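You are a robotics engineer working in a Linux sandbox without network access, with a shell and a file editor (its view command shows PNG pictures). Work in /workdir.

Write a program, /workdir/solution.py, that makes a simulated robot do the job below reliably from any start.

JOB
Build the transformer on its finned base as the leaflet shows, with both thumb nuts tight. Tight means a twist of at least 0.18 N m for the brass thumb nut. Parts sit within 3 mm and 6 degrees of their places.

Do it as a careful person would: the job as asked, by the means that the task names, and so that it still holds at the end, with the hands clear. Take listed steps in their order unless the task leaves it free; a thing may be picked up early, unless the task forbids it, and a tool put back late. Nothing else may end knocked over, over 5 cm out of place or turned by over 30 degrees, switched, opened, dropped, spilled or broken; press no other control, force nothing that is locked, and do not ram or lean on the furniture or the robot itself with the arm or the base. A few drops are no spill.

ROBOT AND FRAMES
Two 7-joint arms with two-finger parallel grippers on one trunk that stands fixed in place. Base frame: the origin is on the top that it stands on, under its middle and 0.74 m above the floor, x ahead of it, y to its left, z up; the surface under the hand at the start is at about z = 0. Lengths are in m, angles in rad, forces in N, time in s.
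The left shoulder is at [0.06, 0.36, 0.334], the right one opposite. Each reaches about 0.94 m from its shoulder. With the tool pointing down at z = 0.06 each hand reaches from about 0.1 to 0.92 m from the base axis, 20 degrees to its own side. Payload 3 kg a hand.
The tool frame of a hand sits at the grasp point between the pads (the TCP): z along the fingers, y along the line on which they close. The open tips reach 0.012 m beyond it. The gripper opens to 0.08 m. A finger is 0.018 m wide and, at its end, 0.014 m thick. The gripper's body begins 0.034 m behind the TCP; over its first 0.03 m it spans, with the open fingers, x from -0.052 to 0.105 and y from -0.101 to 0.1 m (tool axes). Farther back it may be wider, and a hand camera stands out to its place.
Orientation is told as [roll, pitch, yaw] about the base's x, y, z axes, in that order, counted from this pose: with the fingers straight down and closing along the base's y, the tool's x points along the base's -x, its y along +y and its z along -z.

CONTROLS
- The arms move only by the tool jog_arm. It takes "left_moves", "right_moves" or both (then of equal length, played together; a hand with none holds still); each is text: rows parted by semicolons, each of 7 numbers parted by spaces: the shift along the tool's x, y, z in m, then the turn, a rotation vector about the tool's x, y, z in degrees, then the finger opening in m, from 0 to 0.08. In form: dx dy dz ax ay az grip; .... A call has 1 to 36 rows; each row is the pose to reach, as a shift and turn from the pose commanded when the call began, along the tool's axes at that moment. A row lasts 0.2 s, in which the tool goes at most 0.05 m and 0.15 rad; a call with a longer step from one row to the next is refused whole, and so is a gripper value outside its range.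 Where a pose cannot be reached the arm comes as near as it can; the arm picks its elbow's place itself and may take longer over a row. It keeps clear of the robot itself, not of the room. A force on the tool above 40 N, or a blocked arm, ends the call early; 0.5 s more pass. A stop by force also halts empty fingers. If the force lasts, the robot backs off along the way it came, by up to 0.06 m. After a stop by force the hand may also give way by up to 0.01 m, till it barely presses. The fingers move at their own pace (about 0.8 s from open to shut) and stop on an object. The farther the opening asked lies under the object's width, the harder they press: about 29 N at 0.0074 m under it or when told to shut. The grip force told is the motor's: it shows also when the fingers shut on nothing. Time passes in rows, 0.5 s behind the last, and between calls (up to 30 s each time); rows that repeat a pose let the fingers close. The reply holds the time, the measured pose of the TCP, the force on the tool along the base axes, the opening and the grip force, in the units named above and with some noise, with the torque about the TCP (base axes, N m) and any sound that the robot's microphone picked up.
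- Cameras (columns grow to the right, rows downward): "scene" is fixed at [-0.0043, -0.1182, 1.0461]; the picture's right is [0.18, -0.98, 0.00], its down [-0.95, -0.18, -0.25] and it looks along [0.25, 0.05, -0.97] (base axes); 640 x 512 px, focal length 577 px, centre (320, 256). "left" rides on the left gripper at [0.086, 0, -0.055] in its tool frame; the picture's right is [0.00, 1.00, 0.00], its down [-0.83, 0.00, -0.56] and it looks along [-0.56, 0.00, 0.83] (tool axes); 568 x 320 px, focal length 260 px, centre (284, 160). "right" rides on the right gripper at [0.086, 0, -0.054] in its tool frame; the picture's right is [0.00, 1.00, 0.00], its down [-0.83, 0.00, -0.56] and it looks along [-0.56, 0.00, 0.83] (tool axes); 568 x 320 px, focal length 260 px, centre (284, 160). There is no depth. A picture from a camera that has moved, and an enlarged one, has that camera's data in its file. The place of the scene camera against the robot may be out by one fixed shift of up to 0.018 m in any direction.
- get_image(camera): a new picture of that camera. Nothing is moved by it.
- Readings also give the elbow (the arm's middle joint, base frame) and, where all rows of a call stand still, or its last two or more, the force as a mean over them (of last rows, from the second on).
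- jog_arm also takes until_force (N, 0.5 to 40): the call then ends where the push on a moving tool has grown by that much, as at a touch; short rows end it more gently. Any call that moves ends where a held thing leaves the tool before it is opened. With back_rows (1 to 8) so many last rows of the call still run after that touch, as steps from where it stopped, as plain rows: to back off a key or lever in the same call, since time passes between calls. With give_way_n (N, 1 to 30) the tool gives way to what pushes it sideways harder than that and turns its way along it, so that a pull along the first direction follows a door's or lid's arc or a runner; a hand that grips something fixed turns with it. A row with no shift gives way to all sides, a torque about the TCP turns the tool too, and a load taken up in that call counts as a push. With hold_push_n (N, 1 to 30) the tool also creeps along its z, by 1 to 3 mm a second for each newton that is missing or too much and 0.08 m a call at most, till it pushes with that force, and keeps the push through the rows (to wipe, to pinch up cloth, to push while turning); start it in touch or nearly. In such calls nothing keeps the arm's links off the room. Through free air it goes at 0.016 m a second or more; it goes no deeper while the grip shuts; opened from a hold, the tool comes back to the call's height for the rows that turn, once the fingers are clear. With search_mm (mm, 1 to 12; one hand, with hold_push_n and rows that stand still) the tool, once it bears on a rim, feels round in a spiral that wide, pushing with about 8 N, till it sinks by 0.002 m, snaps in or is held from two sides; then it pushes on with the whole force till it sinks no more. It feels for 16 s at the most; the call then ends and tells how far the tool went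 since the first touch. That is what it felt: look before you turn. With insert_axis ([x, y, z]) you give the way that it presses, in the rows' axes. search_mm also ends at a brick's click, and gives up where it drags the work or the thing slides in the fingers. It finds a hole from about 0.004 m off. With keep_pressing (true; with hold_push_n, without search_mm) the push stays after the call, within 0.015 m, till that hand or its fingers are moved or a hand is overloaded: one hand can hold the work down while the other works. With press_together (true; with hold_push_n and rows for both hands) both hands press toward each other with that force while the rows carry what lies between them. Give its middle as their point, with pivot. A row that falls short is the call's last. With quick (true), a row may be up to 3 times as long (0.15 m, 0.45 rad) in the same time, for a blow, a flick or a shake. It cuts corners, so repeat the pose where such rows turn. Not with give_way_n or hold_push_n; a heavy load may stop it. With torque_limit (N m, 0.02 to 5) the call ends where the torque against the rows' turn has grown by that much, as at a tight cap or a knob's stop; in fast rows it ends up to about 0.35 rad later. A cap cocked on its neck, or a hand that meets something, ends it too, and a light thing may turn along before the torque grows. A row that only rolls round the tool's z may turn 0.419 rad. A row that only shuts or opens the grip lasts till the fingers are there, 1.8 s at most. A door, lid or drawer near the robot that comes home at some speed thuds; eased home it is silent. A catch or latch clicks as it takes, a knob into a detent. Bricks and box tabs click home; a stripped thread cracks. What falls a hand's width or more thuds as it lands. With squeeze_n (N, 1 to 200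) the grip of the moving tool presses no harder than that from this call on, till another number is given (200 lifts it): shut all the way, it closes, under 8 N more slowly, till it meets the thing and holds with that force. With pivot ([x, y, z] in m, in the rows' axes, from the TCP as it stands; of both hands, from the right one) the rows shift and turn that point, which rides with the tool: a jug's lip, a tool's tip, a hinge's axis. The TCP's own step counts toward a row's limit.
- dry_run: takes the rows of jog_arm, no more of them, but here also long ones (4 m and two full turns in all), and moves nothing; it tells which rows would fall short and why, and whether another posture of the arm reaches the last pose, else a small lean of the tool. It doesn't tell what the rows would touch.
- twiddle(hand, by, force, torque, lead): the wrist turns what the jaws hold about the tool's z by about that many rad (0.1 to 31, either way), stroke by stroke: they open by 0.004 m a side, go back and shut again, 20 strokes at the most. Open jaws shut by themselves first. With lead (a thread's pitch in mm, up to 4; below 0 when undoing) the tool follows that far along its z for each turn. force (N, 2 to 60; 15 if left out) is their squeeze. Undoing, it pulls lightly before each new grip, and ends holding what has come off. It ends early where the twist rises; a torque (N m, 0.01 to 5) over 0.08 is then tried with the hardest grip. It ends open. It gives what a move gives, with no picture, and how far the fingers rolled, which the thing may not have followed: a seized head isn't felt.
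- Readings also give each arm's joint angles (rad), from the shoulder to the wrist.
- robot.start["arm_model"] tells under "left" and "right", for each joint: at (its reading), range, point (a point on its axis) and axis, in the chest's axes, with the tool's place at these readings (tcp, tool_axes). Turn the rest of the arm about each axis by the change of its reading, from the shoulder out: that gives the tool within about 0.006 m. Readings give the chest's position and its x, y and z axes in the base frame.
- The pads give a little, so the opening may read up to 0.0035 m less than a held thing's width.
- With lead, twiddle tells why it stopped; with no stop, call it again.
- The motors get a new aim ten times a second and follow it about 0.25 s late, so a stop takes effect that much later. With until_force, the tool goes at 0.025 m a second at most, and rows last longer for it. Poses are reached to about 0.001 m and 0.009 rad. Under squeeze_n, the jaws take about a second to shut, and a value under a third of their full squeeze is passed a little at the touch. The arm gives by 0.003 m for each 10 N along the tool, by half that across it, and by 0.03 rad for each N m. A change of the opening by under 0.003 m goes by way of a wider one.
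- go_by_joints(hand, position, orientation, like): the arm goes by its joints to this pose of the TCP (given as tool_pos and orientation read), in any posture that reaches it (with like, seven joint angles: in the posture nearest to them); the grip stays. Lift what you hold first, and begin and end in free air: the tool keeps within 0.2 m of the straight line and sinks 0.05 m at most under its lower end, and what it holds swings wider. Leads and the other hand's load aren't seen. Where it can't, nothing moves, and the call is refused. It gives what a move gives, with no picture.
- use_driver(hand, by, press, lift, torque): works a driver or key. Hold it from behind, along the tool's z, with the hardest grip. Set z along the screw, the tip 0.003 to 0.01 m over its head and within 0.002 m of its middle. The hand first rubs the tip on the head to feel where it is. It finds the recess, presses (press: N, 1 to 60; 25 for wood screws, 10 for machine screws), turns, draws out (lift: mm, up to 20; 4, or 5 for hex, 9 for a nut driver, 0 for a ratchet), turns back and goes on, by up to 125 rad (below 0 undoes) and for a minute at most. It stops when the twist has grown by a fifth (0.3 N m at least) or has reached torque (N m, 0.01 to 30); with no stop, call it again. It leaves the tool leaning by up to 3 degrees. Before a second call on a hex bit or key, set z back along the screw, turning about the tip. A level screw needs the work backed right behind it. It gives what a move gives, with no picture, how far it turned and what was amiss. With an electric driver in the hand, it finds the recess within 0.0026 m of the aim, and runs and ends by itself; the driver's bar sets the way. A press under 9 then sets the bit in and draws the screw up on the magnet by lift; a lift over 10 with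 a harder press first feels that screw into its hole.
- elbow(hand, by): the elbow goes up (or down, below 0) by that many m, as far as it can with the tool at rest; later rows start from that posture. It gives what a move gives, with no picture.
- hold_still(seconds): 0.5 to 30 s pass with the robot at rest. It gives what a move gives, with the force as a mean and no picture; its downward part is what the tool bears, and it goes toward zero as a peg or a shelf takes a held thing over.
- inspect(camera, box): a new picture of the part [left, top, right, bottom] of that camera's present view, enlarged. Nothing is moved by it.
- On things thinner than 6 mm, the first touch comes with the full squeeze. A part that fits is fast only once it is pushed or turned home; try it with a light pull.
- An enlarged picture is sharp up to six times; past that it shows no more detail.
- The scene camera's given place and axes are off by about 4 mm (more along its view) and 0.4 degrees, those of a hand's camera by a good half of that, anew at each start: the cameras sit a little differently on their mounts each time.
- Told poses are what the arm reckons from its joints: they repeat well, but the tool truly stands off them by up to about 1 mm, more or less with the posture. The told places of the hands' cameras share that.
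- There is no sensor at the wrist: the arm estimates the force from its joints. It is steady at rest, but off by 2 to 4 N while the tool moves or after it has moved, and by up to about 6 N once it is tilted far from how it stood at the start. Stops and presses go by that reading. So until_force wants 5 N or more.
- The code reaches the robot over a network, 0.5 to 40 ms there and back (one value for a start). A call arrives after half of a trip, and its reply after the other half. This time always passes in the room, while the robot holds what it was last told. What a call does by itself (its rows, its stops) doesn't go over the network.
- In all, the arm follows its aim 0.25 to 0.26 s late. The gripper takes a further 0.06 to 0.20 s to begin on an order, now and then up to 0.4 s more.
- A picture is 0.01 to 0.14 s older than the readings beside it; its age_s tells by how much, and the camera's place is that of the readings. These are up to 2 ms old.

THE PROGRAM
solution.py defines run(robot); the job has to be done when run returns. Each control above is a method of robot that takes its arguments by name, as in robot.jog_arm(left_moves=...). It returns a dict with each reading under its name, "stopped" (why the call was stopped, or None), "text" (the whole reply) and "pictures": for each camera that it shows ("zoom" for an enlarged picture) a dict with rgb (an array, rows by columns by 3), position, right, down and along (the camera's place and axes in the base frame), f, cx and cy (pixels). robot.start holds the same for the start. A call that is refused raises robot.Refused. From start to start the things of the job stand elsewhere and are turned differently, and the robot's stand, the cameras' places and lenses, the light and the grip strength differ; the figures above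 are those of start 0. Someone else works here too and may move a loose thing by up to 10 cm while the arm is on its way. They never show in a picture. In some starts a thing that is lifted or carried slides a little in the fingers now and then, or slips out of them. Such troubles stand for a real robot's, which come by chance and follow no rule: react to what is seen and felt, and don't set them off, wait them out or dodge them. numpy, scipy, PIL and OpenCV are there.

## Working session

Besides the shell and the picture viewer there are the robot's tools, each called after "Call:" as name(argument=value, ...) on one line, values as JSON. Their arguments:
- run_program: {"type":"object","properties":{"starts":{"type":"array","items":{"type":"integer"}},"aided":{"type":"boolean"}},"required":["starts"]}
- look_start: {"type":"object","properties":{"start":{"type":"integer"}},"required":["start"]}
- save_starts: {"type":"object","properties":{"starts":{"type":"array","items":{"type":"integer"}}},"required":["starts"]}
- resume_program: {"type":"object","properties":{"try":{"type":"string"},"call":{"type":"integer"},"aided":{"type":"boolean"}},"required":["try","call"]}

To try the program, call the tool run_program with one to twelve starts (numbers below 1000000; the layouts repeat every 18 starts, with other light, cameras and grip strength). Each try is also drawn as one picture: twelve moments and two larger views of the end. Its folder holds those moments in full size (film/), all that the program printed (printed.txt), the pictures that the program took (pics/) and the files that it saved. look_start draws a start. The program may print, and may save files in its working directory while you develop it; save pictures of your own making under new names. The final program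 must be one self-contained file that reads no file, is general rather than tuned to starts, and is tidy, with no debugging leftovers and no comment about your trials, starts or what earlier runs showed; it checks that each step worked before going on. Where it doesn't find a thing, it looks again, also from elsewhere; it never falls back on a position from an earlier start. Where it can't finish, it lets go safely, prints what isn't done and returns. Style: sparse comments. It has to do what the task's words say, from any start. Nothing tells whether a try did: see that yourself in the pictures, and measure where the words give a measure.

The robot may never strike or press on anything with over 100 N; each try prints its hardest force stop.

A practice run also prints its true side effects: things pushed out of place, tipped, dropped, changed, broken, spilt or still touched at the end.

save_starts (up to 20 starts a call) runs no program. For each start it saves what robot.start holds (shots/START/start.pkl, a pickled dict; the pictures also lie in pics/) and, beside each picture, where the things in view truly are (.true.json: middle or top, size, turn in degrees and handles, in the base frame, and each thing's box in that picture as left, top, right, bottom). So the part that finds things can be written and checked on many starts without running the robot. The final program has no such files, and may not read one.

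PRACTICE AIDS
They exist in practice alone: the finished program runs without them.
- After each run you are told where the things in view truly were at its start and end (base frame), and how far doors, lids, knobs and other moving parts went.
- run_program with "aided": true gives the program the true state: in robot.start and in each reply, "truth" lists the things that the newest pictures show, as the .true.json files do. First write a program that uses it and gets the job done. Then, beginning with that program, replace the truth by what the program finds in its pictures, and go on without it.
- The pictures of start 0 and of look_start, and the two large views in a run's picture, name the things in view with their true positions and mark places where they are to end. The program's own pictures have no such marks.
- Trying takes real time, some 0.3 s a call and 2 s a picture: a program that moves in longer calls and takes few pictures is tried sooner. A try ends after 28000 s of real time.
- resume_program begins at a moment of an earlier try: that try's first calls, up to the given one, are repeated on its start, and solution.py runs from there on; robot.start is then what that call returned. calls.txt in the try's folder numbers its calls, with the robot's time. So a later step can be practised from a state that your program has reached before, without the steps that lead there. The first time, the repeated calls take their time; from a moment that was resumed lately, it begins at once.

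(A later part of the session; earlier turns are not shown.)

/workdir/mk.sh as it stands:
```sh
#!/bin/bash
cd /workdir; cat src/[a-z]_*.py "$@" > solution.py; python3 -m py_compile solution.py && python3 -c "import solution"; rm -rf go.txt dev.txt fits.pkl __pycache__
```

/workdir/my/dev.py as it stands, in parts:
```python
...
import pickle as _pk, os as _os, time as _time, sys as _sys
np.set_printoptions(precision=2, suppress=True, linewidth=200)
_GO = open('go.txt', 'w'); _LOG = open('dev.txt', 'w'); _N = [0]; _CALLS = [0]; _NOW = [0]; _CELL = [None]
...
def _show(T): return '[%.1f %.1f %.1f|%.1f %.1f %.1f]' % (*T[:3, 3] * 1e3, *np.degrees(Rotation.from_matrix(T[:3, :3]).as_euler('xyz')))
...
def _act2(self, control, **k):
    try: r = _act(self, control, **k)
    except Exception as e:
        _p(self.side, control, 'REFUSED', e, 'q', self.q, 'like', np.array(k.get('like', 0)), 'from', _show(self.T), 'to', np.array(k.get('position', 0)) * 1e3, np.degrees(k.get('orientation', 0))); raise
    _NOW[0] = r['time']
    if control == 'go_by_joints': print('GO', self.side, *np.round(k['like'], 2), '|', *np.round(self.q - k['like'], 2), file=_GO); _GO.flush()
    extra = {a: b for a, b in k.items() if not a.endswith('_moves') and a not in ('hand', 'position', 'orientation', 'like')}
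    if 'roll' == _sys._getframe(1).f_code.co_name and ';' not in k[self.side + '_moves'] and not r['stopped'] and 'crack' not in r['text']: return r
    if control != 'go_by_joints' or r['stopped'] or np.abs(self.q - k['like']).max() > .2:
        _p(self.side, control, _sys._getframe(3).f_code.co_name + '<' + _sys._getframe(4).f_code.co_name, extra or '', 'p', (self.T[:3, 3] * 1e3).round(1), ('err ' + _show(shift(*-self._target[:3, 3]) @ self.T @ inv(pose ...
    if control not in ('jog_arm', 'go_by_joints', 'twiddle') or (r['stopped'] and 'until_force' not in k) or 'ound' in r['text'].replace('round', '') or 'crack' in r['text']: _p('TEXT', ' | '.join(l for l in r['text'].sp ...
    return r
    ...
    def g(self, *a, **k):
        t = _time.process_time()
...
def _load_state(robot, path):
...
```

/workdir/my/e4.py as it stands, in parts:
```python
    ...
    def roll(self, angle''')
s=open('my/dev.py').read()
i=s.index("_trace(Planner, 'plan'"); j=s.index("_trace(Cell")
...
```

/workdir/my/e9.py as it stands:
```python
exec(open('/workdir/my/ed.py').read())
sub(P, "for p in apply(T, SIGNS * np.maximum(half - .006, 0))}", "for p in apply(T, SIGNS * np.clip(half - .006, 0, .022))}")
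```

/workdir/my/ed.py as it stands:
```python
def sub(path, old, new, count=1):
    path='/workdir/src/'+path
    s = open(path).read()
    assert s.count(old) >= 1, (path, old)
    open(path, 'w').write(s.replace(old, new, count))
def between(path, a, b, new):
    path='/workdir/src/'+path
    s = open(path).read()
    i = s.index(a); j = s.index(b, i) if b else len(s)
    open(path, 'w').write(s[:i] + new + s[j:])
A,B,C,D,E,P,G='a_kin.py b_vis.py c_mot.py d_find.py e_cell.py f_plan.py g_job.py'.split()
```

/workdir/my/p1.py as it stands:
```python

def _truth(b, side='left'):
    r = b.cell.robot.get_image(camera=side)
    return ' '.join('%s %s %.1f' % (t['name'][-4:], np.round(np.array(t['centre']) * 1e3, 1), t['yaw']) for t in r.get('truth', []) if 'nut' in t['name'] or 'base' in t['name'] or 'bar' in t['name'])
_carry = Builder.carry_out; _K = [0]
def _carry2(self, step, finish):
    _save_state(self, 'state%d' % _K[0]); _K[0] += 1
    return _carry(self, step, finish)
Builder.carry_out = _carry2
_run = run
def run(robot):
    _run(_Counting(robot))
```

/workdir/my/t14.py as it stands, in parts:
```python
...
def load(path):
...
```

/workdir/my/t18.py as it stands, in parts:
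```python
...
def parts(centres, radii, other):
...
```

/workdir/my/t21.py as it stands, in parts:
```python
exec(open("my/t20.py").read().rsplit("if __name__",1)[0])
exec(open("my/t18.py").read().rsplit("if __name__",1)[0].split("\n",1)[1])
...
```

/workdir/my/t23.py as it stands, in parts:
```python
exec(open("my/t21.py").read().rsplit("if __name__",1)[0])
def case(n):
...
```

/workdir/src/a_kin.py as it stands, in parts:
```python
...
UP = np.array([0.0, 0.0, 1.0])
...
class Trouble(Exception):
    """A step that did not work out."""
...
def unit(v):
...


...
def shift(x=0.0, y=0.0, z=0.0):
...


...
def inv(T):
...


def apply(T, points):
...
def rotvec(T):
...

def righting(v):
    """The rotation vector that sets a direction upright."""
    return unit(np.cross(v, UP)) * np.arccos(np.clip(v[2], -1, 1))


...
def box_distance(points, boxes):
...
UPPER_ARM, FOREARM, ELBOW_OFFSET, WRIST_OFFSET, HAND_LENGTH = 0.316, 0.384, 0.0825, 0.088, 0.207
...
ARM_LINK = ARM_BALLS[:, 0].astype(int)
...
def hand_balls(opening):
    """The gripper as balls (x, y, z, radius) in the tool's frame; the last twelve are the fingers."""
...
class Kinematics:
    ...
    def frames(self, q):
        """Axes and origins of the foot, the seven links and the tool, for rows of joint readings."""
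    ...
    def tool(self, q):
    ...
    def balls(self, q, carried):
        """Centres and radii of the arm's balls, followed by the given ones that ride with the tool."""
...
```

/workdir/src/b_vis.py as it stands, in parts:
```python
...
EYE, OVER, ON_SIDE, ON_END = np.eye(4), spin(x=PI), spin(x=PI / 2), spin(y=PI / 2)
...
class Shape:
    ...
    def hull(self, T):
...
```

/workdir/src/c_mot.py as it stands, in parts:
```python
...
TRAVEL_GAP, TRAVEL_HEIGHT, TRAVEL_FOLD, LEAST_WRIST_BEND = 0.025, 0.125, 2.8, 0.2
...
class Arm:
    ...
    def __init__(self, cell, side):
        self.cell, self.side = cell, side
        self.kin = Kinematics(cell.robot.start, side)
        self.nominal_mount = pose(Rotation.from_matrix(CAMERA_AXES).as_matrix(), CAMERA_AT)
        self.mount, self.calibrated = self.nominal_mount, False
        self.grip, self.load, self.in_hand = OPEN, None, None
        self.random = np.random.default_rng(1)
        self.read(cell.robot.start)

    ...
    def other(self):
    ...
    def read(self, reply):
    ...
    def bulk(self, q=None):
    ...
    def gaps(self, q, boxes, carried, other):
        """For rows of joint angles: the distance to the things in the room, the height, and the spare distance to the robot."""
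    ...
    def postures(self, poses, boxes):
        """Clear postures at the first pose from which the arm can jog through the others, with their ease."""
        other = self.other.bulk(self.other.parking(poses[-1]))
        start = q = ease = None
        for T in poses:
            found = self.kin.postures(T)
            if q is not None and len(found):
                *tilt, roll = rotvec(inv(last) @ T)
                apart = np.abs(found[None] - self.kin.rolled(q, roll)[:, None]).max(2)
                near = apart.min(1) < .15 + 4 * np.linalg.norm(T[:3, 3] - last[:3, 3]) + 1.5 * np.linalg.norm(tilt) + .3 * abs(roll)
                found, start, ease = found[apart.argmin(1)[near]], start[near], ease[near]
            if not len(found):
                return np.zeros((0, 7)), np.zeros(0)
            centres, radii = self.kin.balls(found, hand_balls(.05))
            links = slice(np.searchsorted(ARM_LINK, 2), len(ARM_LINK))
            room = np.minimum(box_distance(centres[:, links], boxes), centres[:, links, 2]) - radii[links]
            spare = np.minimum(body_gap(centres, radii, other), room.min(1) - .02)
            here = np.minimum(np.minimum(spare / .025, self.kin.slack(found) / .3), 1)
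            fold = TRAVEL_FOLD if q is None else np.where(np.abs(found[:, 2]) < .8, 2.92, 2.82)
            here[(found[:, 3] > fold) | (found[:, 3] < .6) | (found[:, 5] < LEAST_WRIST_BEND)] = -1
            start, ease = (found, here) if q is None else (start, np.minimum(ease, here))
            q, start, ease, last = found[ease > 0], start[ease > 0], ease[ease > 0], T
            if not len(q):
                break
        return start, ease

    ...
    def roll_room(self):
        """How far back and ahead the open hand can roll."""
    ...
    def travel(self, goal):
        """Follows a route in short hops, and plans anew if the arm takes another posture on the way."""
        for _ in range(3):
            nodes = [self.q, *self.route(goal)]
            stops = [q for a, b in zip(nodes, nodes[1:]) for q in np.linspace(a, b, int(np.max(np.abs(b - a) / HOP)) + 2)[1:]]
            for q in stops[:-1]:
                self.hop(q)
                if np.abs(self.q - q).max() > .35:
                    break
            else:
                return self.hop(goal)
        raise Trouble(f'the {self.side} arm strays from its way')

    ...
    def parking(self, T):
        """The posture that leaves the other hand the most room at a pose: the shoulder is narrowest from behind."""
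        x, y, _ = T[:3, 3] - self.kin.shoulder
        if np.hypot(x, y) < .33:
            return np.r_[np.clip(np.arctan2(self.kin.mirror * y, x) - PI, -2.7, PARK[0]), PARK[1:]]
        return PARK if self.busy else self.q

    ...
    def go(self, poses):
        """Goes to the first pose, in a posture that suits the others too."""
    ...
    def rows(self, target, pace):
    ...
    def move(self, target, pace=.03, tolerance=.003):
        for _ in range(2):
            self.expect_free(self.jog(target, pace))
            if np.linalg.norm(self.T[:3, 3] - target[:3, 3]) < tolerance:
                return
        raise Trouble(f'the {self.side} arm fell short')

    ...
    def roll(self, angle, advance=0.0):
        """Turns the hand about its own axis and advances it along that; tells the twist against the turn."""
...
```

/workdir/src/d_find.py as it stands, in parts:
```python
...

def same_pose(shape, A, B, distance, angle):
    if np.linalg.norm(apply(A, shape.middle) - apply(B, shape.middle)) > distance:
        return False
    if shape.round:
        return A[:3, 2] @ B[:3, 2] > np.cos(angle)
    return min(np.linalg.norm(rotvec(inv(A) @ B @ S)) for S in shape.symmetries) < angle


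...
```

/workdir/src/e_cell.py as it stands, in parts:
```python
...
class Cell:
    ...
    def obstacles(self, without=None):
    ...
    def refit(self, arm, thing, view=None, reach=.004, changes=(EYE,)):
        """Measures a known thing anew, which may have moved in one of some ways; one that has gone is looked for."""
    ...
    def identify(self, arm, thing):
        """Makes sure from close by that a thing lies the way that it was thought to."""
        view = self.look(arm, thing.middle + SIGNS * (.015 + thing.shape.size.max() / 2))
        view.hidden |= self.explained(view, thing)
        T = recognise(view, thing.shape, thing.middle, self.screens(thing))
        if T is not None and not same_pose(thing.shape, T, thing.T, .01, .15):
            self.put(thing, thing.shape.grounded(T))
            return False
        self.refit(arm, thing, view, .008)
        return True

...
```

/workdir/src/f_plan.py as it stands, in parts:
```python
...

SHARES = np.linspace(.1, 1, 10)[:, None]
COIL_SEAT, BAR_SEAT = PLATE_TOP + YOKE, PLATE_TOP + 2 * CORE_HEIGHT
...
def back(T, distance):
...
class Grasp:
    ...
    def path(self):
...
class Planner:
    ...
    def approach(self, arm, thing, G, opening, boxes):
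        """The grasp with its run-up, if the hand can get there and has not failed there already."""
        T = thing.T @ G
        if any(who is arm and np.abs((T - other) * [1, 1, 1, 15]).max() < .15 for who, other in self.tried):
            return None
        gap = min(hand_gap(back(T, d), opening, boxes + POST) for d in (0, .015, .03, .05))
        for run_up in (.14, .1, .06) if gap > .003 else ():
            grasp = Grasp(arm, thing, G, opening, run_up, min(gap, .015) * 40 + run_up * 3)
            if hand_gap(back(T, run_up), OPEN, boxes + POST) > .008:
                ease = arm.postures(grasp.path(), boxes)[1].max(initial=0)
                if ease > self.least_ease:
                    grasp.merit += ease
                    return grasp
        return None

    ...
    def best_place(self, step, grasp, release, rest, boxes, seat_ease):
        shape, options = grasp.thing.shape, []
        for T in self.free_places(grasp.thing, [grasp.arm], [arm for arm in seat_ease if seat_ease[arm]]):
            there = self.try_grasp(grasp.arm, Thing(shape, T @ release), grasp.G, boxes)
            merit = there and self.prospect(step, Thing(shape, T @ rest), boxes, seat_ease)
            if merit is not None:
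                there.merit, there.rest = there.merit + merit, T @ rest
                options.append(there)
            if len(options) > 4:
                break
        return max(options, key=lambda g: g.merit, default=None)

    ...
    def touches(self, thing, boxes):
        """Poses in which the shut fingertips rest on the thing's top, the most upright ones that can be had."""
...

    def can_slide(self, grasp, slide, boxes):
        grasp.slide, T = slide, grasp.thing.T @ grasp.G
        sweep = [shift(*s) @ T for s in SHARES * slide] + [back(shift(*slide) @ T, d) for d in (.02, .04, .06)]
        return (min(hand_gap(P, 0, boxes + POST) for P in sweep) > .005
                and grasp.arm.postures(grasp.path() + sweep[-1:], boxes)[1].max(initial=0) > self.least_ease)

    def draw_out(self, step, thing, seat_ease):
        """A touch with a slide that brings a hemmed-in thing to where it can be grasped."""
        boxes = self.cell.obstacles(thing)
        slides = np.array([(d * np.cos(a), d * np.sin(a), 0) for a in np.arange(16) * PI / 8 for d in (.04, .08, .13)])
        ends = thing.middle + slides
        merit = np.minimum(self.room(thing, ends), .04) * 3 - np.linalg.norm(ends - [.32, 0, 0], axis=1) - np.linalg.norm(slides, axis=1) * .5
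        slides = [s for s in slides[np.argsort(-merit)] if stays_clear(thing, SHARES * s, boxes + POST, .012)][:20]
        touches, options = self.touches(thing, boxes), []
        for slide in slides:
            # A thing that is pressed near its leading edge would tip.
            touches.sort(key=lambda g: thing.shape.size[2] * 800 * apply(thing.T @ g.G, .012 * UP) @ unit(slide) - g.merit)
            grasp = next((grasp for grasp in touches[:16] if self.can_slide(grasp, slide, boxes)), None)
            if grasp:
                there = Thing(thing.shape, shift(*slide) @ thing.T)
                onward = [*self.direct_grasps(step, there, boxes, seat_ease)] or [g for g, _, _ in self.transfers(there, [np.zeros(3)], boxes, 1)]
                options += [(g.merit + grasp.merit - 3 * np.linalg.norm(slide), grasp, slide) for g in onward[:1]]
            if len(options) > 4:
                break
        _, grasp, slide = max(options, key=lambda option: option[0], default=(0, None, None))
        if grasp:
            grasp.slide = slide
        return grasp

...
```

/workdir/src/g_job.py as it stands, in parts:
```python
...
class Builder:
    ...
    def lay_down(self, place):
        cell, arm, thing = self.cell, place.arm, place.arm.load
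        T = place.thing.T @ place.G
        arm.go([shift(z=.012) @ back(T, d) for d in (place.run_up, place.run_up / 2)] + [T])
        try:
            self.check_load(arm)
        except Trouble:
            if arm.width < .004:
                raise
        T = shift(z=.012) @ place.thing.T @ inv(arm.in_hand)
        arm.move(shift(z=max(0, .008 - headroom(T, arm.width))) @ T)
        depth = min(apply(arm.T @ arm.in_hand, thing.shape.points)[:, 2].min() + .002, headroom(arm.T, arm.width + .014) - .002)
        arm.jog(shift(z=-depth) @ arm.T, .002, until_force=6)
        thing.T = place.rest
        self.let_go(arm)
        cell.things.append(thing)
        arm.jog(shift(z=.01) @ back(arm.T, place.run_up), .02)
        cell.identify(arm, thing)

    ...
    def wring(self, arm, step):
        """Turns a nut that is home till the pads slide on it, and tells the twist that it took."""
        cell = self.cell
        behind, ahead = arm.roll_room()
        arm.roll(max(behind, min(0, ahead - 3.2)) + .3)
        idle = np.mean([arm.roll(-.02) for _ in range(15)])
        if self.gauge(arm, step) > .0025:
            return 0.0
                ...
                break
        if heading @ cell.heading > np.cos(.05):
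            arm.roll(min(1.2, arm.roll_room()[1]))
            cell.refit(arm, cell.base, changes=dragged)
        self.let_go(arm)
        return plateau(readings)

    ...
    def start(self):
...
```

```bash
cd /workdir && cat > /tmp/e6.py <<'E'
exec(open('my/ed.py').read())
sub(G,'''        T = place.thing.T @ place.G
        arm.go([shift(z=.012) @ back(T, d) for d in (place.run_up, place.run_up / 2)] + [T])
''','''        arm.go(place.path())
''')
sub(D,'''def same_pose(shape, A, B, distance, angle):''','''def nearest_turn(shape, T, other):
    """Of the poses that look the same, the one that is turned most like another."""
    return min((T @ S for S in shape.symmetries), key=lambda P: np.linalg.norm(rotvec(inv(P) @ other)))


def same_pose(shape, A, B, distance, angle):''')
sub(D,"    return min(np.linalg.norm(rotvec(inv(A) @ B @ S)) for S in shape.symmetries) < angle","    return np.linalg.norm(rotvec(inv(nearest_turn(shape, A, B)) @ B)) < angle")
sub(E,'''        self.refit(arm, thing, view, .008)
''','''        changes = [EYE] if T is None else [EYE, inv(thing.T) @ nearest_turn(thing.shape, T, thing.T)]
        self.refit(arm, thing, view, .008, changes)
''')
sub(G,'''        if heading @ cell.heading > np.cos(.05):
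            arm.roll(min(1.2, arm.roll_room()[1]))
            cell.refit(arm, cell.base, changes=dragged)
''','''        for _ in range(3):
            if heading @ cell.heading > np.cos(.05):
                arm.roll(min(.4, arm.roll_room()[1]))
                cell.refit(arm, cell.base, changes=dragged)
''')
sub(P,'''    def can_slide(self, grasp, slide, boxes):''','''    def slide_merit(self, grasp, slide):
        """A thing that is pressed too near its leading edge tips."""
        thing = grasp.thing
        pressed = apply(thing.T @ grasp.G, (0, 0, .012))
        bearing = (pressed + TABLE_FRICTION * pressed[2] * unit(slide)) * [1, 1, 0]
        T, half = thing.shape.hull(thing.T)
        return grasp.merit - 150 * box_distance(bearing + .005 * UP, [(T, half - .005)]).clip(0) - 3 * np.linalg.norm(slide)

    def can_slide(self, grasp, slide, boxes):''')
sub(P,'''            # A thing that is pressed near its leading edge would tip.
            touches.sort(key=lambda g: thing.shape.size[2] * 800 * apply(thing.T @ g.G, .012 * UP) @ unit(slide) - g.merit)
''','''            touches.sort(key=lambda grasp: -self.slide_merit(grasp, slide))
''')
sub(P,"(g.merit + grasp.merit - 3 * np.linalg.norm(slide), grasp, slide)","(g.merit + self.slide_merit(grasp, slide), grasp, slide)")
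sub(P,"            if len(options) > 4:\n                break\n        _, grasp, slide","            if len(options) > 7:\n                break\n        _, grasp, slide")
sub(P,"SHARES = np","TABLE_FRICTION = 0.7\nSHARES = np")
s=open('my/dev.py').read()
s=s.replace("(r['stopped'] and 'until_force' not in k) or","(r['stopped'] and 'until_force' not in k) or 'out of reach' in r['text'] or")
s=s.replace("np.set_printoptions(","import warnings as _w; _w.simplefilter('ignore')\nnp.set_printoptions(")
open('my/dev.py','w').write(s)
E
python3 /tmp/e6.py; export OMP_NUM_THREADS=1; timeout 500 python3 my/t20.py 10 7 17 3 | cut -c1-900; cat my/p7.py
```

```text
10: l1.5/2([215 -171 23|0 -26 -173] -> [355 -246 18|0 53 142])r1.5/3([360 -250 17|0 -26 142] -> [480 -254 19|-0 53 -83])r3.5/1/1 | r3.5/1/1 | r2.1/1([240 322 17|0 -14 -171] -> [280 200 17|0 -14 -171])r3.5/1/2 | r1.4!0.15/2(drag [90 17 50|0 46 30] by [0.03 0.07])r1.7/2([112 85 22|0 -26 -168] -> [274 199 18|0 53 -168])r1.5/1([280 200 17|0 -26 -168] -> [281 246 19|0 53 -78])r3.5/2/1 | r1.5/4([328 -400 17|-0 17 3] -> [280 200 17|-0 17 3])r3.5/3/1 | r3.5/1/1 | l1.3/2([178 -273 17|0 -26 -140] -> [237 -196 17|0 -26 -50])l3.5/1/1 37s
7: r3.3/3/1 | r3.5/2/1 | r0.9!0.15/1(drag [7 116 45|0 32 30] by [0.04 0.02])r0.9!0.15/3([49 123 17|0 17 57] -> [282 290 17|0 17 -78])r3.5/2/1 | l1.9/3([141 -87 22|0 0 164] -> [280 -50 22|0 0 -16])r3.2/4/1 | l0.4/3([40 -117 14|0 0 103] -> [215 -91 14|0 0 -122])r3.3/3/2 | r1.5/2([425 -212 17|0 -26 83] -> [440 -300 17|0 -26 83])r3.5/1/3 | r1.6/3([297 -455 17|0 -26 160] -> [440 -350 17|0 -26 70])r3.5/1/3 55s
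17: l1.5/1(turn)l3.5/1/2 | r1.8/2([176 195 15|0 0 133] -> [280 350 14|0 0 -92])r3.5/2/2 | r3.5/1/1 | r3.4/4/2 | r1.4!0.15/2(drag [160 -258 28|0 46 60] by [0.   0.13])l3.0/2/3 | l3.5/2/1 | l3.4/1/3 31s
3: l1.2/1(turn)l3.3/2/3 | r1.5!0.15/2(drag [137 236 34|0 -14 150] by [0.07 0.03])r3.0/1/1 | r3.5/1/1 | l2.0/3([215 -165 23|0 0 92] -> [440 -300 23|0 0 -43])r3.3/2/3 | r2.0!0.15/1(drag [337 62 25|0 0 30] by [-0.03 -0.03])r3.5/2/2 | l1.8/3([338 -203 14|0 0 126] -> [280 -50 14|0 0 126])r3.3/3/2 | l2.7/2/3 55s

def run(robot):
    b = Builder(_Counting(robot)); c = b.cell
    arms = c.arms
    arms[0].act('jog_arm', **{arm.side + '_moves': arm.rows(shift(z=.1) @ arm.T, .03) for arm in arms})
    c.furniture = lambda: [box(EYE, (.33, -.35, 0), (1, .55, LEAFLET_HEIGHT)), box(EYE, (.5, -2, 0), (2, 2, 2))]
    out = []
    for side, x, y, z, yaw, pitch in [('left', .25, .25, .5, 0, -.9), ('left', .22, .35, .55, .7, -.9), ('left', .25, .15, .5, -.5, -.9), ('left', .25, .25, .6, 0, -1.4), ('right', .25, -.25, .5, 0, -.9), ('right', .22, -.35, .55, -.7, -.9), ('right', .25, -.15, .5, .5, -.9), ('right', .25, -.25, .6, -.2, -1.4),('right', .25, -.15, .5, 0, -.5)]:
        arm = next(arm for arm in arms if arm.side == side)
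        if arm.gets_to(camera_pose(np.array([x, y, z]), 0, yaw, pitch)):
            v = arm.view(); out.append((v.rgb, v.camera, v.f)); print(side, x, y, z, yaw, pitch)
    _pk.dump(out, open('room.pkl', 'wb'))
```

```bash
cd /workdir && cat > my/p8.py <<'E'

def run(robot):
    b = _load_state(robot, '/workdir/runs/041_start61/state1.pkl'); c = b.cell
    l, r = c.arms
    print(l.q, r.q, _show(l.T), _show(r.T))
    if robot.start['time'] < 300:
        arm = l; T = l.kin.tool(np.array([1.23, 1.1, -0.02, 0.83, -0.51, 1.34, 1.89]))
    else:
        arm = r; T = shift(.06, .025) @ r.T
    print(arm.gaps(arm.q[None], c.obstacles(), hand_balls(0), arm.other.bulk()))
    for target in (T, back(arm.T, .05), shift(z=.05) @ arm.T):
        rep = c.robot.dry_run(**{arm.side + '_moves': arm.rows(target, .02)})
        print(rep['text'])
E
./mk.sh my/dev.py my/p8.py; ls runs/041_start61/*.pkl
```

```text
runs/041_start61/fits.pkl
runs/041_start61/state0.pkl
runs/041_start61/state1.pkl
runs/041_start61/state2.pkl
runs/041_start61/state3.pkl
runs/041_start61/state4.pkl
runs/041_start61/state5.pkl
runs/041_start61/state6.pkl
runs/041_start61/state7.pkl
```

Call:
resume_program(try="041_start61", call=175)

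```text
start 61: the program ran to its end; ended at 228 s after 3 calls; force stops 0; side effects: tx primary is still touched; picture: runs/042_start61/film.png
truly, at the start (base frame, m): transformer base middle [0.192, 0.068, 0.055], turned -160.0 degrees; ferrite core middle [0.227, -0.058, 0.016], turned 4.0 degrees; wound coil middle [0.223, 0.236, 0.009], turned 144.0 degrees; wound coil middle [0.006, 0.099, 0.014], turned -123.0 degrees; ferrite core middle [0.141, -0.087, 0.016], turned -106.0 degrees; clamp bar middle [0.051, -0.164, 0.005], turned 103.0 degrees; brass thumb nut middle [0.425, -0.212, 0.008], turned -67.0 degrees; brass thumb nut middle [0.296, -0.455, 0.008], turned -110.0 degrees; leaflet middle [0.46, 0.042, 0.133], turned -97.0 degrees
truly, at the end (base frame, m): transformer base middle [0.193, 0.068, 0.055], turned -160.0 degrees; ferrite core middle [0.192, 0.068, 0.042], turned 20.0 degrees; wound coil middle [0.443, -0.318, 0.217], turned -149.0 degrees; wound coil middle [0.006, 0.099, 0.014], turned -123.0 degrees; ferrite core middle [0.141, -0.087, 0.016], turned -106.0 degrees; clamp bar middle [0.051, -0.164, 0.005], turned 103.0 degrees; brass thumb nut middle [0.425, -0.212, 0.008], turned -67.0 degrees; leaflet middle [0.461, 0.042, 0.133], turned -97.0 degrees
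[ 0.92  1.06  0.61  0.86 -1.07  1.54  2.03] [-1.25 -0.3  -0.04  2.05 -0.01  1.6   0.02] [433.8 -324.2 223.8|-176.9 31.9 -146.3] [173.5 -766.2 452.2|-179.9 -11.9 105.4]
[[0.12 0.2  0.06]]
left hand would fall short: row 1, 2, 3, 4, 5 (row 1: the arm would meet the other arm; short by 0.019 m and 0.017 rad; no clear posture reaches the last pose from here; it does with the tool turned by [-0.192, -0.105, -0.122] rad about the base axes)
left hand would fall short: row 1, 2, 3, 4 (row 1: the arm would meet the other arm; short by 0.017 m and 0.0 rad; no clear posture reaches the last pose from here; it does with the tool turned by [-0.227, 0.07, -0.105] rad about the base axes)
every row is in reach
```

Call:
resume_program(try="041_start61", call=269)

```text
start 61: the program ran to its end; ended at 383 s after 3 calls; force stops 0; side effects: tx secondary is still touched; picture: runs/043_start61/film.png
truly, at the start (base frame, m): transformer base middle [0.192, 0.068, 0.055], turned -160.0 degrees; ferrite core middle [0.227, -0.058, 0.016], turned 4.0 degrees; wound coil middle [0.223, 0.236, 0.009], turned 144.0 degrees; wound coil middle [0.006, 0.099, 0.014], turned -123.0 degrees; ferrite core middle [0.141, -0.087, 0.016], turned -106.0 degrees; clamp bar middle [0.051, -0.164, 0.005], turned 103.0 degrees; brass thumb nut middle [0.425, -0.212, 0.008], turned -67.0 degrees; brass thumb nut middle [0.296, -0.455, 0.008], turned -110.0 degrees; leaflet middle [0.46, 0.042, 0.133], turned -97.0 degrees
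truly, at the end (base frame, m): transformer base middle [0.193, 0.068, 0.055], turned -160.0 degrees; ferrite core middle [0.192, 0.068, 0.042], turned 20.0 degrees; wound coil middle [0.491, 0.531, 0.009], turned -107.0 degrees; wound coil middle [0.088, 0.142, 0.035], turned 29.0 degrees; ferrite core middle [0.141, -0.087, 0.016], turned -106.0 degrees; clamp bar middle [0.051, -0.164, 0.005], turned 103.0 degrees; brass thumb nut middle [0.425, -0.212, 0.008], turned -67.0 degrees; brass thumb nut middle [0.296, -0.455, 0.008], turned -110.0 degrees; leaflet middle [0.461, 0.042, 0.133], turned -97.0 degrees
[-1.92 -0.3  -0.06  2.05 -0.02  1.59  0.02] [0.86 0.63 0.54 2.11 0.13 0.84 0.75] [-111.2 745.0 452.4|179.9 -11.7 -66.0] [84.8 140.4 44.8|179.9 -31.4 -150.2]
[[0.01 0.03 0.01]]
right hand would fall short: row 1, 2, 3, 4, 5 (row 1: the arm would meet the robot's body; short by 0.016 m and 0.0 rad; another posture of the arm reaches the last pose)
right hand would fall short: row 1, 2, 3, 4 (row 1: the arm would meet the robot's body; short by 0.017 m and 0.0 rad; no clear posture reaches the last pose from here; it does with the tool turned by [0.052, 0.244, -0.105] rad about the base axes)
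every row is in reach
```

```bash
cd /workdir && export OMP_NUM_THREADS=1 && cat > my/t27.py <<'E'
exec(open("my/t21.py").read().rsplit("if __name__",1)[0])
b=load('runs/041_start61/state1.pkl'); c=b.cell; l,r=c.arms
def rep(a,qa,qo):
    cen,rad=a.kin.balls(np.array(qa),hand_balls(.052)); o=a.other.bulk(np.array(qo))
    print(parts(cen,rad,o))
    D=np.linalg.norm(cen[0][:,None]-o[0],axis=2)-rad[:,None]-o[1]
    link=np.r_[ARM_LINK,np.full(len(rad)-len(ARM_LINK),7)]
    for k in np.argsort(D.ravel())[:5]:
        i,j=np.unravel_index(k,D.shape); print('  ',i,link[i],cen[0][i],j,link[j],o[0][j],D[i,j].round(3))
    print(a.kin.frames(np.array(qa))[1][0])
rep(l,[0.92,1.06,0.61,0.86,-1.07,1.54,2.03],[-1.25,-0.3,-0.04,2.05,-0.01,1.6,0.02])
rep(l,[1.23, 1.1, -0.02, 0.83, -0.51, 1.34, 1.89],[-1.25,-0.3,-0.04,2.05,-0.01,1.6,0.02])
rep(r,[0.86,0.63,0.54,2.11,0.13,0.84,0.75],[-1.92,-0.3,-0.06,2.05,-0.02,1.59,0.02])
E
python3 my/t27.py
```

```text
[[0.453 0.351 0.424 0.141 0.088 0.059]]
   30 5 [ 0.324 -0.29   0.413] 12 1 [ 0.131 -0.336  0.334] 0.106
   31 5 [ 0.332 -0.333  0.404] 12 1 [ 0.131 -0.336  0.334] 0.11
   32 5 [ 0.322 -0.384  0.428] 12 1 [ 0.131 -0.336  0.334] 0.113
   33 5 [ 0.346 -0.371  0.383] 12 1 [ 0.131 -0.336  0.334] 0.119
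   30 5 [ 0.324 -0.29   0.413] 13 1 [ 0.096 -0.326  0.401] 0.125
[[ 0.06   0.36   0.334]
 [ 0.06   0.36   0.334]
 [ 0.06   0.36   0.334]
 [ 0.227  0.141  0.488]
 [ 0.21   0.086  0.429]
 [ 0.324 -0.29   0.413]
 [ 0.324 -0.29   0.413]
 [ 0.339 -0.375  0.396]
 [ 0.436 -0.322  0.22 ]]
[[0.439 0.357 0.425 0.147 0.034 0.019]]
   30 5 [ 0.302 -0.305  0.346] 12 1 [ 0.131 -0.336  0.334] 0.066
   31 5 [ 0.313 -0.348  0.339] 12 1 [ 0.131 -0.336  0.334] 0.079
   32 5 [ 0.307 -0.399  0.365] 12 1 [ 0.131 -0.336  0.334] 0.085
   29 4 [ 0.329 -0.301  0.36 ] 12 1 [ 0.131 -0.336  0.334] 0.094
   33 5 [ 0.33  -0.386  0.319] 12 1 [ 0.131 -0.336  0.334] 0.101
[[ 0.06   0.36   0.334]
 [ 0.06   0.36   0.334]
 [ 0.06   0.36   0.334]
 [ 0.154  0.094  0.477]
 [ 0.168  0.06   0.404]
 [ 0.302 -0.305  0.346]
 [ 0.302 -0.305  0.346]
 [ 0.323 -0.389  0.332]
 [ 0.412 -0.338  0.153]]
[[0.33  0.265 0.315 0.182 0.067 0.01 ]]
   50 7 [0.088 0.232 0.121] 2 -1 [0.06  0.36  0.104] 0.044
   43 7 [0.071 0.228 0.094] 1 -1 [0.06  0.36  0.054] 0.048
   43 7 [0.071 0.228 0.094] 2 -1 [0.06  0.36  0.104] 0.048
   50 7 [0.088 0.232 0.121] 1 -1 [0.06  0.36  0.054] 0.053
   50 7 [0.088 0.232 0.121] 6 0 [0.06  0.36  0.164] 0.054
[[ 0.06  -0.36   0.334]
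 [ 0.06  -0.36   0.334]
 [ 0.06  -0.36   0.334]
 [ 0.182 -0.219  0.589]
 [ 0.187 -0.148  0.548]
 [ 0.161  0.116  0.258]
 [ 0.161  0.116  0.258]
 [ 0.18   0.195  0.225]
 [ 0.087  0.144  0.047]]
```

```bash
cd /workdir && cat > /tmp/e7.py <<'E'
exec(open('my/ed.py').read())
sub(C,"        self.random = np.random.default_rng(1)\n","        self.random, self.unreached = np.random.default_rng(1), []\n")
sub(C,'''            fold = TRAVEL_FOLD if q is None''','''            here *= .1 if any(alike(T, missed, .3) for missed in self.unreached) else 1
            fold = TRAVEL_FOLD if q is None''')
sub(C,'''        raise Trouble(f'the {self.side} arm fell short')''','''        self.unreached.append(target)
        raise Trouble(f'the {self.side} arm fell short')''')
sub(C,'''        x, y, _ = T[:3, 3] - self.kin.shoulder
''','''        x, y, _ = min(apply(T, [(0, 0, 0), (0, 0, -HAND_LENGTH)]) - self.kin.shoulder, key=lambda v: np.hypot(*v[:2]))
''')
sub(A,'''def righting(v):''','''def alike(A, B, angle):
    """Whether two poses differ by less than about an angle, and by as many times 0.1 m."""
    return np.abs((A - B) * [1, 1, 1, 10]).max() < angle


def righting(v):''')
sub(P,"np.abs((T - other) * [1, 1, 1, 15]).max() < .15","alike(T, other, .12)")
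E
python3 /tmp/e7.py; ./mk.sh my/dev.py my/p1.py
```

```text
(no output)
```

Call:
run_program(starts=[64,79,36,37,38,40,42,44,45,47,49,50])

```text
start 64: the program ran to its end; ended at 887 s after 679 calls; force stops 0; side effects: none; picture: runs/044_start64/film.png
truly, at the start (base frame, m): transformer base middle [0.27, -0.027, 0.055], turned -43.0 degrees; ferrite core middle [0.081, 0.011, 0.016], turned -78.0 degrees; wound coil middle [0.315, 0.108, 0.009], turned 67.0 degrees; wound coil middle [0.24, 0.322, 0.014], turned -81.0 degrees; ferrite core middle [0.215, -0.171, 0.016], turned -83.0 degrees; clamp bar middle [0.328, -0.4, 0.005], turned 3.0 degrees; brass thumb nut middle [0.428, -0.38, 0.008], turned 173.0 degrees; leaflet middle [0.512, 0.077, 0.133], turned -98.0 degrees
truly, at the end (base frame, m): transformer base middle [0.274, -0.027, 0.055], turned -53.0 degrees; ferrite core middle [0.273, -0.027, 0.075], turned 127.0 degrees; wound coil middle [0.275, -0.027, 0.044], turned -53.0 degrees; wound coil middle [0.274, -0.027, 0.066], turned -53.0 degrees; ferrite core middle [0.274, -0.026, 0.042], turned 127.0 degrees; clamp bar middle [0.274, -0.026, 0.096], turned 127.0 degrees; brass thumb nut middle [0.303, -0.064, 0.109], turned -149.0 degrees; brass thumb nut middle [0.246, 0.011, 0.109], turned -119.0 degrees
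upper core: the core is not where it was
The transformer is built and both nuts are tight.

start 79: the program ran to its end; ended at 864 s after 616 calls; force stops 0; side effects: none; picture: runs/044_start79/film.png
truly, at the start (base frame, m): transformer base middle [0.192, 0.068, 0.055], turned -160.0 degrees; ferrite core middle [0.227, -0.058, 0.016], turned 4.0 degrees; wound coil middle [0.222, 0.236, 0.009], turned 144.0 degrees; wound coil middle [0.006, 0.099, 0.014], turned -123.0 degrees; ferrite core middle [0.141, -0.087, 0.016], turned -106.0 degrees; clamp bar middle [0.051, -0.164, 0.005], turned 103.0 degrees; brass thumb nut middle [0.425, -0.212, 0.008], turned -67.0 degrees; brass thumb nut middle [0.297, -0.455, 0.008], turned -110.0 degrees; leaflet middle [0.46, 0.043, 0.133], turned -97.0 degrees
truly, at the end (base frame, m): transformer base middle [0.193, 0.067, 0.055], turned -164.0 degrees; ferrite core middle [0.193, 0.067, 0.042], turned 16.0 degrees; wound coil middle [0.193, 0.068, 0.044], turned -164.0 degrees; wound coil middle [0.194, 0.067, 0.066], turned 16.0 degrees; ferrite core middle [0.194, 0.067, 0.075], turned -164.0 degrees; clamp bar middle [0.193, 0.068, 0.096], turned 16.0 degrees; brass thumb nut middle [0.239, 0.08, 0.109], turned -42.0 degrees; brass thumb nut middle [0.148, 0.054, 0.109], turned -59.0 degrees
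blue coil: the blue coil is not where it was
The transformer is built and both nuts are tight.

start 36: the program ran to its end; ended at 727 s after 580 calls; force stops 0; side effects: none; picture: runs/044_start36/film.png
truly, at the start (base frame, m): transformer base middle [0.261, -0.126, 0.055], turned 179.0 degrees; ferrite core middle [0.247, 0.163, 0.016], turned 107.0 degrees; wound coil middle [0.262, 0.293, 0.009], turned -40.0 degrees; wound coil middle [0.245, -0.03, 0.014], turned -80.0 degrees; ferrite core middle [0.315, -0.271, 0.016], turned -103.0 degrees; clamp bar middle [0.217, -0.516, 0.005], turned 156.0 degrees; brass thumb nut middle [0.324, -0.415, 0.008], turned 144.0 degrees; brass thumb nut middle [0.104, -0.094, 0.008], turned 56.0 degrees; leaflet middle [0.515, -0.03, 0.133], turned -86.0 degrees
truly, at the end (base frame, m): transformer base middle [0.257, -0.119, 0.055], turned 170.0 degrees; ferrite core middle [0.257, -0.119, 0.042], turned 170.0 degrees; wound coil middle [0.257, -0.119, 0.044], turned 171.0 degrees; wound coil middle [0.257, -0.119, 0.066], turned 170.0 degrees; ferrite core middle [0.258, -0.119, 0.075], turned 170.0 degrees; clamp bar middle [0.258, -0.119, 0.096], turned -10.0 degrees; brass thumb nut middle [0.211, -0.11, 0.109], turned 35.0 degrees; brass thumb nut middle [0.304, -0.127, 0.109], turned 133.0 degrees
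The transformer is built and both nuts are tight.

start 37: the program ran to its end; ended at 545 s after 492 calls; force stops 0; side effects: none; picture: runs/044_start37/film.png
truly, at the start (base frame, m): 
truly, at the end (base frame, m): transformer base middle [0.15, -0.124, 0.055], turned -102.0 degrees; ferrite core middle [0.15, -0.124, 0.042], turned 78.0 degrees; wound coil middle [0.15, -0.123, 0.044], turned 78.0 degrees; wound coil middle [0.149, -0.124, 0.066], turned 79.0 degrees; ferrite core middle [0.149, -0.124, 0.075], turned 79.0 degrees; clamp bar middle [0.15, -0.124, 0.096], turned -101.0 degrees; brass thumb nut middle [0.141, -0.17, 0.109], turned 146.0 degrees; brass thumb nut middle [0.16, -0.078, 0.109], turned 68.0 degrees
The transformer is built and both nuts are tight.

start 38: the program ran to its end; ended at 699 s after 584 calls; force stops 0; side effects: none; picture: runs/044_start38/film.png
truly, at the start (base frame, m): 
truly, at the end (base frame, m): transformer base middle [0.355, 0.18, 0.055], turned 59.0 degrees; ferrite core middle [0.356, 0.18, 0.042], turned -121.0 degrees; wound coil middle [0.356, 0.18, 0.044], turned -120.0 degrees; wound coil middle [0.356, 0.18, 0.066], turned 61.0 degrees; ferrite core middle [0.355, 0.18, 0.075], turned -121.0 degrees; clamp bar middle [0.356, 0.179, 0.096], turned -120.0 degrees; brass thumb nut middle [0.331, 0.139, 0.109], turned -39.0 degrees; brass thumb nut middle [0.38, 0.22, 0.109], turned 98.0 degrees
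first nut: the base is not where it was
The transformer is built and both nuts are tight.

start 40: the program ran to its end; ended at 716 s after 567 calls; force stops 0; side effects: none; picture: runs/044_start40/film.png
truly, at the start (base frame, m): transformer base middle [0.254, -0.136, 0.055], turned 161.0 degrees; ferrite core middle [0.412, 0.022, 0.016], turned 9.0 degrees; wound coil middle [0.21, 0.054, 0.009], turned -94.0 degrees; wound coil middle [0.311, 0.28, 0.014], turned -123.0 degrees; ferrite core middle [0.408, -0.134, 0.016], turned -78.0 degrees; clamp bar middle [0.488, -0.27, 0.005], turned -31.0 degrees; brass thumb nut middle [0.318, -0.366, 0.008], turned -19.0 degrees; brass thumb nut middle [0.409, -0.034, 0.008], turned -120.0 degrees; leaflet middle [0.589, 0.024, 0.133], turned -85.0 degrees
truly, at the end (base frame, m): transformer base middle [0.249, -0.133, 0.055], turned 155.0 degrees; ferrite core middle [0.249, -0.133, 0.042], turned -25.0 degrees; wound coil middle [0.249, -0.133, 0.044], turned 155.0 degrees; wound coil middle [0.249, -0.133, 0.066], turned 156.0 degrees; ferrite core middle [0.249, -0.133, 0.075], turned 155.0 degrees; clamp bar middle [0.25, -0.132, 0.096], turned 155.0 degrees; brass thumb nut middle [0.206, -0.113, 0.109], turned -88.0 degrees; brass thumb nut middle [0.292, -0.152, 0.109], turned -170.0 degrees
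yellow coil: the left arm was stopped: stopped in row 8 (left hand): the held thing left the tool; the commanded pose is now the measured one
blue coil: the right arm was stopped: stopped in row 8 (right hand): the held thing left the tool; the commanded pose is now the measured one
blue coil: the right arm was stopped: stopped (right hand): the held thing left the tool; the commanded pose is now the measured one
The transformer is built and both nuts are tight.

start 42: the program ran to its end; ended at 848 s after 645 calls; force stops 0; side effects: none; picture: runs/044_start42/film.png
truly, at the start (base frame, m): transformer base middle [0.259, 0.139, 0.055], turned -84.0 degrees; ferrite core middle [0.349, -0.004, 0.016], turned 116.0 degrees; wound coil middle [0.148, 0.137, 0.009], turned 117.0 degrees; wound coil middle [0.126, 0.231, 0.014], turned -68.0 degrees; ferrite core middle [0.307, -0.179, 0.016], turned -90.0 degrees; clamp bar middle [0.137, -0.158, 0.005], turned 87.0 degrees; brass thumb nut middle [0.262, -0.013, 0.008], turned 81.0 degrees; brass thumb nut middle [0.379, -0.263, 0.008], turned 130.0 degrees; leaflet middle [0.508, 0.027, 0.133], turned -89.0 degrees
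truly, at the end (base frame, m): transformer base middle [0.263, 0.138, 0.055], turned -89.0 degrees; ferrite core middle [0.263, 0.138, 0.042], turned -89.0 degrees; wound coil middle [0.263, 0.138, 0.044], turned -88.0 degrees; wound coil middle [0.263, 0.138, 0.066], turned 92.0 degrees; ferrite core middle [0.263, 0.138, 0.075], turned 91.0 degrees; clamp bar middle [0.263, 0.138, 0.096], turned -89.0 degrees; brass thumb nut middle [0.264, 0.091, 0.109], turned 56.0 degrees; brass thumb nut middle [0.262, 0.185, 0.109], turned 122.0 degrees
lower core: the core is not where it was
second nut: the right arm was stopped: stopped (right hand): the held thing left the tool; the commanded pose is now the measured one
second nut: the right arm was stopped: stopped in row 8 (right hand): the held thing left the tool; the commanded pose is now the measured one
The transformer is built and both nuts are tight.

start 44: the program ran to its end; ended at 645 s after 556 calls; force stops 0; side effects: none; picture: runs/044_start44/film.png
truly, at the start (base frame, m): transformer base middle [0.336, 0.168, 0.055], turned 125.0 degrees; ferrite core middle [0.342, 0.478, 0.016], turned -122.0 degrees; wound coil middle [0.375, 0.326, 0.009], turned 18.0 degrees; wound coil middle [0.256, 0.353, 0.014], turned 36.0 degrees; ferrite core middle [0.294, -0.023, 0.016], turned -105.0 degrees; clamp bar middle [0.184, 0.017, 0.005], turned 84.0 degrees; brass thumb nut middle [0.329, 0.046, 0.008], turned 159.0 degrees; leaflet middle [0.555, 0.213, 0.133], turned -87.0 degrees
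truly, at the end (base frame, m): transformer base middle [0.329, 0.162, 0.055], turned 96.0 degrees; ferrite core middle [0.329, 0.162, 0.042], turned 97.0 degrees; wound coil middle [0.329, 0.162, 0.044], turned 97.0 degrees; wound coil middle [0.329, 0.162, 0.066], turned -82.0 degrees; ferrite core middle [0.33, 0.163, 0.075], turned -83.0 degrees; clamp bar middle [0.329, 0.162, 0.096], turned -83.0 degrees; brass thumb nut middle [0.324, 0.209, 0.109], turned -35.0 degrees; brass thumb nut middle [0.334, 0.115, 0.109], turned 137.0 degrees
lower core: the core is not where it was
The transformer is built and both nuts are tight.

start 45: the program ran to its end; ended at 503 s after 432 calls; force stops 0; side effects: none; picture: runs/044_start45/film.png
truly, at the start (base frame, m): transformer base middle [0.192, -0.089, 0.055], turned 155.0 degrees; ferrite core middle [0.336, 0.029, 0.016], turned 64.0 degrees; wound coil middle [0.341, 0.124, 0.009], turned -38.0 degrees; wound coil middle [0.452, 0.344, 0.014], turned -74.0 degrees; ferrite core middle [0.32, -0.18, 0.016], turned -82.0 degrees; clamp bar middle [0.303, -0.266, 0.005], turned -159.0 degrees; brass thumb nut middle [0.423, -0.016, 0.008], turned -18.0 degrees; brass thumb nut middle [0.369, -0.056, 0.008], turned 134.0 degrees; leaflet middle [0.584, 0.025, 0.133], turned -98.0 degrees
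truly, at the end (base frame, m): transformer base middle [0.185, -0.093, 0.055], turned 144.0 degrees; ferrite core middle [0.185, -0.094, 0.042], turned -36.0 degrees; wound coil middle [0.185, -0.094, 0.044], turned -36.0 degrees; wound coil middle [0.185, -0.094, 0.066], turned -36.0 degrees; ferrite core middle [0.185, -0.094, 0.075], turned 144.0 degrees; clamp bar middle [0.185, -0.094, 0.096], turned 144.0 degrees; brass thumb nut middle [0.147, -0.066, 0.109], turned 101.0 degrees; brass thumb nut middle [0.223, -0.121, 0.109], turned 75.0 degrees
The transformer is built and both nuts are tight.

start 47: the program ran to its end; ended at 604 s after 471 calls; force stops 0; side effects: none; picture: runs/044_start47/film.png
truly, at the start (base frame, m): transformer base middle [0.31, 0.02, 0.055], turned 159.0 degrees; ferrite core middle [0.37, 0.136, 0.016], turned -51.0 degrees; wound coil middle [0.283, 0.203, 0.009], turned 89.0 degrees; wound coil middle [0.175, 0.086, 0.014], turned -25.0 degrees; ferrite core middle [0.314, -0.122, 0.016], turned -112.0 degrees; clamp bar middle [0.08, -0.154, 0.005], turned -107.0 degrees; brass thumb nut middle [0.245, -0.246, 0.008], turned 131.0 degrees; brass thumb nut middle [0.329, -0.219, 0.008], turned 22.0 degrees; leaflet middle [0.528, 0.132, 0.133], turned -92.0 degrees
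truly, at the end (base frame, m): transformer base middle [0.309, 0.019, 0.055], turned 144.0 degrees; ferrite core middle [0.309, 0.019, 0.042], turned -36.0 degrees; wound coil middle [0.309, 0.019, 0.044], turned -35.0 degrees; wound coil middle [0.309, 0.019, 0.066], turned 145.0 degrees; ferrite core middle [0.309, 0.018, 0.075], turned 145.0 degrees; clamp bar middle [0.308, 0.019, 0.096], turned 144.0 degrees; brass thumb nut middle [0.27, 0.047, 0.109], turned 37.0 degrees; brass thumb nut middle [0.347, -0.008, 0.109], turned -43.0 degrees
The transformer is built and both nuts are tight.

start 49: the program ran to its end; ended at 642 s after 605 calls; force stops 0; side effects: none; picture: runs/044_start49/film.png
truly, at the start (base frame, m): transformer base middle [0.269, 0.035, 0.055], turned -121.0 degrees; ferrite core middle [0.185, 0.174, 0.016], turned 130.0 degrees; wound coil middle [0.325, 0.291, 0.009], turned -141.0 degrees; wound coil middle [0.309, 0.388, 0.014], turned -39.0 degrees; ferrite core middle [0.406, -0.179, 0.016], turned -65.0 degrees; clamp bar middle [0.133, -0.238, 0.005], turned -155.0 degrees; brass thumb nut middle [0.178, -0.102, 0.008], turned -78.0 degrees; brass thumb nut middle [0.385, -0.029, 0.008], turned -81.0 degrees; leaflet middle [0.561, 0.153, 0.133], turned -84.0 degrees
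truly, at the end (base frame, m): transformer base middle [0.257, 0.043, 0.055], turned -144.0 degrees; ferrite core middle [0.257, 0.043, 0.042], turned -144.0 degrees; wound coil middle [0.257, 0.043, 0.044], turned -144.0 degrees; wound coil middle [0.256, 0.043, 0.067], turned -144.0 degrees; ferrite core middle [0.256, 0.042, 0.075], turned -144.0 degrees; clamp bar middle [0.257, 0.044, 0.099], turned 36.0 degrees; brass thumb nut middle [0.22, 0.016, 0.116], turned 74.0 degrees; brass thumb nut middle [0.295, 0.071, 0.108], turned 138.0 degrees
first nut: the nut is not seen in the grip
second nut: the left arm was stopped: stopped in row 6 (left hand): the held thing left the tool; the commanded pose is now the measured one
second nut: the base is not where it was
The transformer is built and both nuts are tight.

start 50: the program ran to its end; ended at 693 s after 546 calls; force stops 0; side effects: none; picture: runs/044_start50/film.png
truly, at the start (base frame, m): transformer base middle [0.234, -0.138, 0.055], turned 11.0 degrees; ferrite core middle [0.402, 0.334, 0.016], turned -97.0 degrees; wound coil middle [0.385, 0.192, 0.009], turned 169.0 degrees; wound coil middle [0.294, 0.238, 0.014], turned -39.0 degrees; ferrite core middle [0.379, -0.067, 0.016], turned -103.0 degrees; clamp bar middle [0.244, 0.111, 0.005], turned 72.0 degrees; brass thumb nut middle [0.369, 0.044, 0.008], turned -1.0 degrees; brass thumb nut middle [0.293, -0.047, 0.008], turned -169.0 degrees; leaflet middle [0.569, -0.007, 0.133], turned -94.0 degrees
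truly, at the end (base frame, m): transformer base middle [0.234, -0.14, 0.055], turned 6.0 degrees; ferrite core middle [0.234, -0.14, 0.042], turned -174.0 degrees; wound coil middle [0.233, -0.14, 0.044], turned 7.0 degrees; wound coil middle [0.234, -0.14, 0.066], turned -173.0 degrees; ferrite core middle [0.234, -0.14, 0.075], turned -174.0 degrees; clamp bar middle [0.234, -0.14, 0.096], turned 6.0 degrees; brass thumb nut middle [0.281, -0.135, 0.109], turned 5.0 degrees; brass thumb nut middle [0.187, -0.144, 0.109], turned 117.0 degrees
The transformer is built and both nuts are tight.
```

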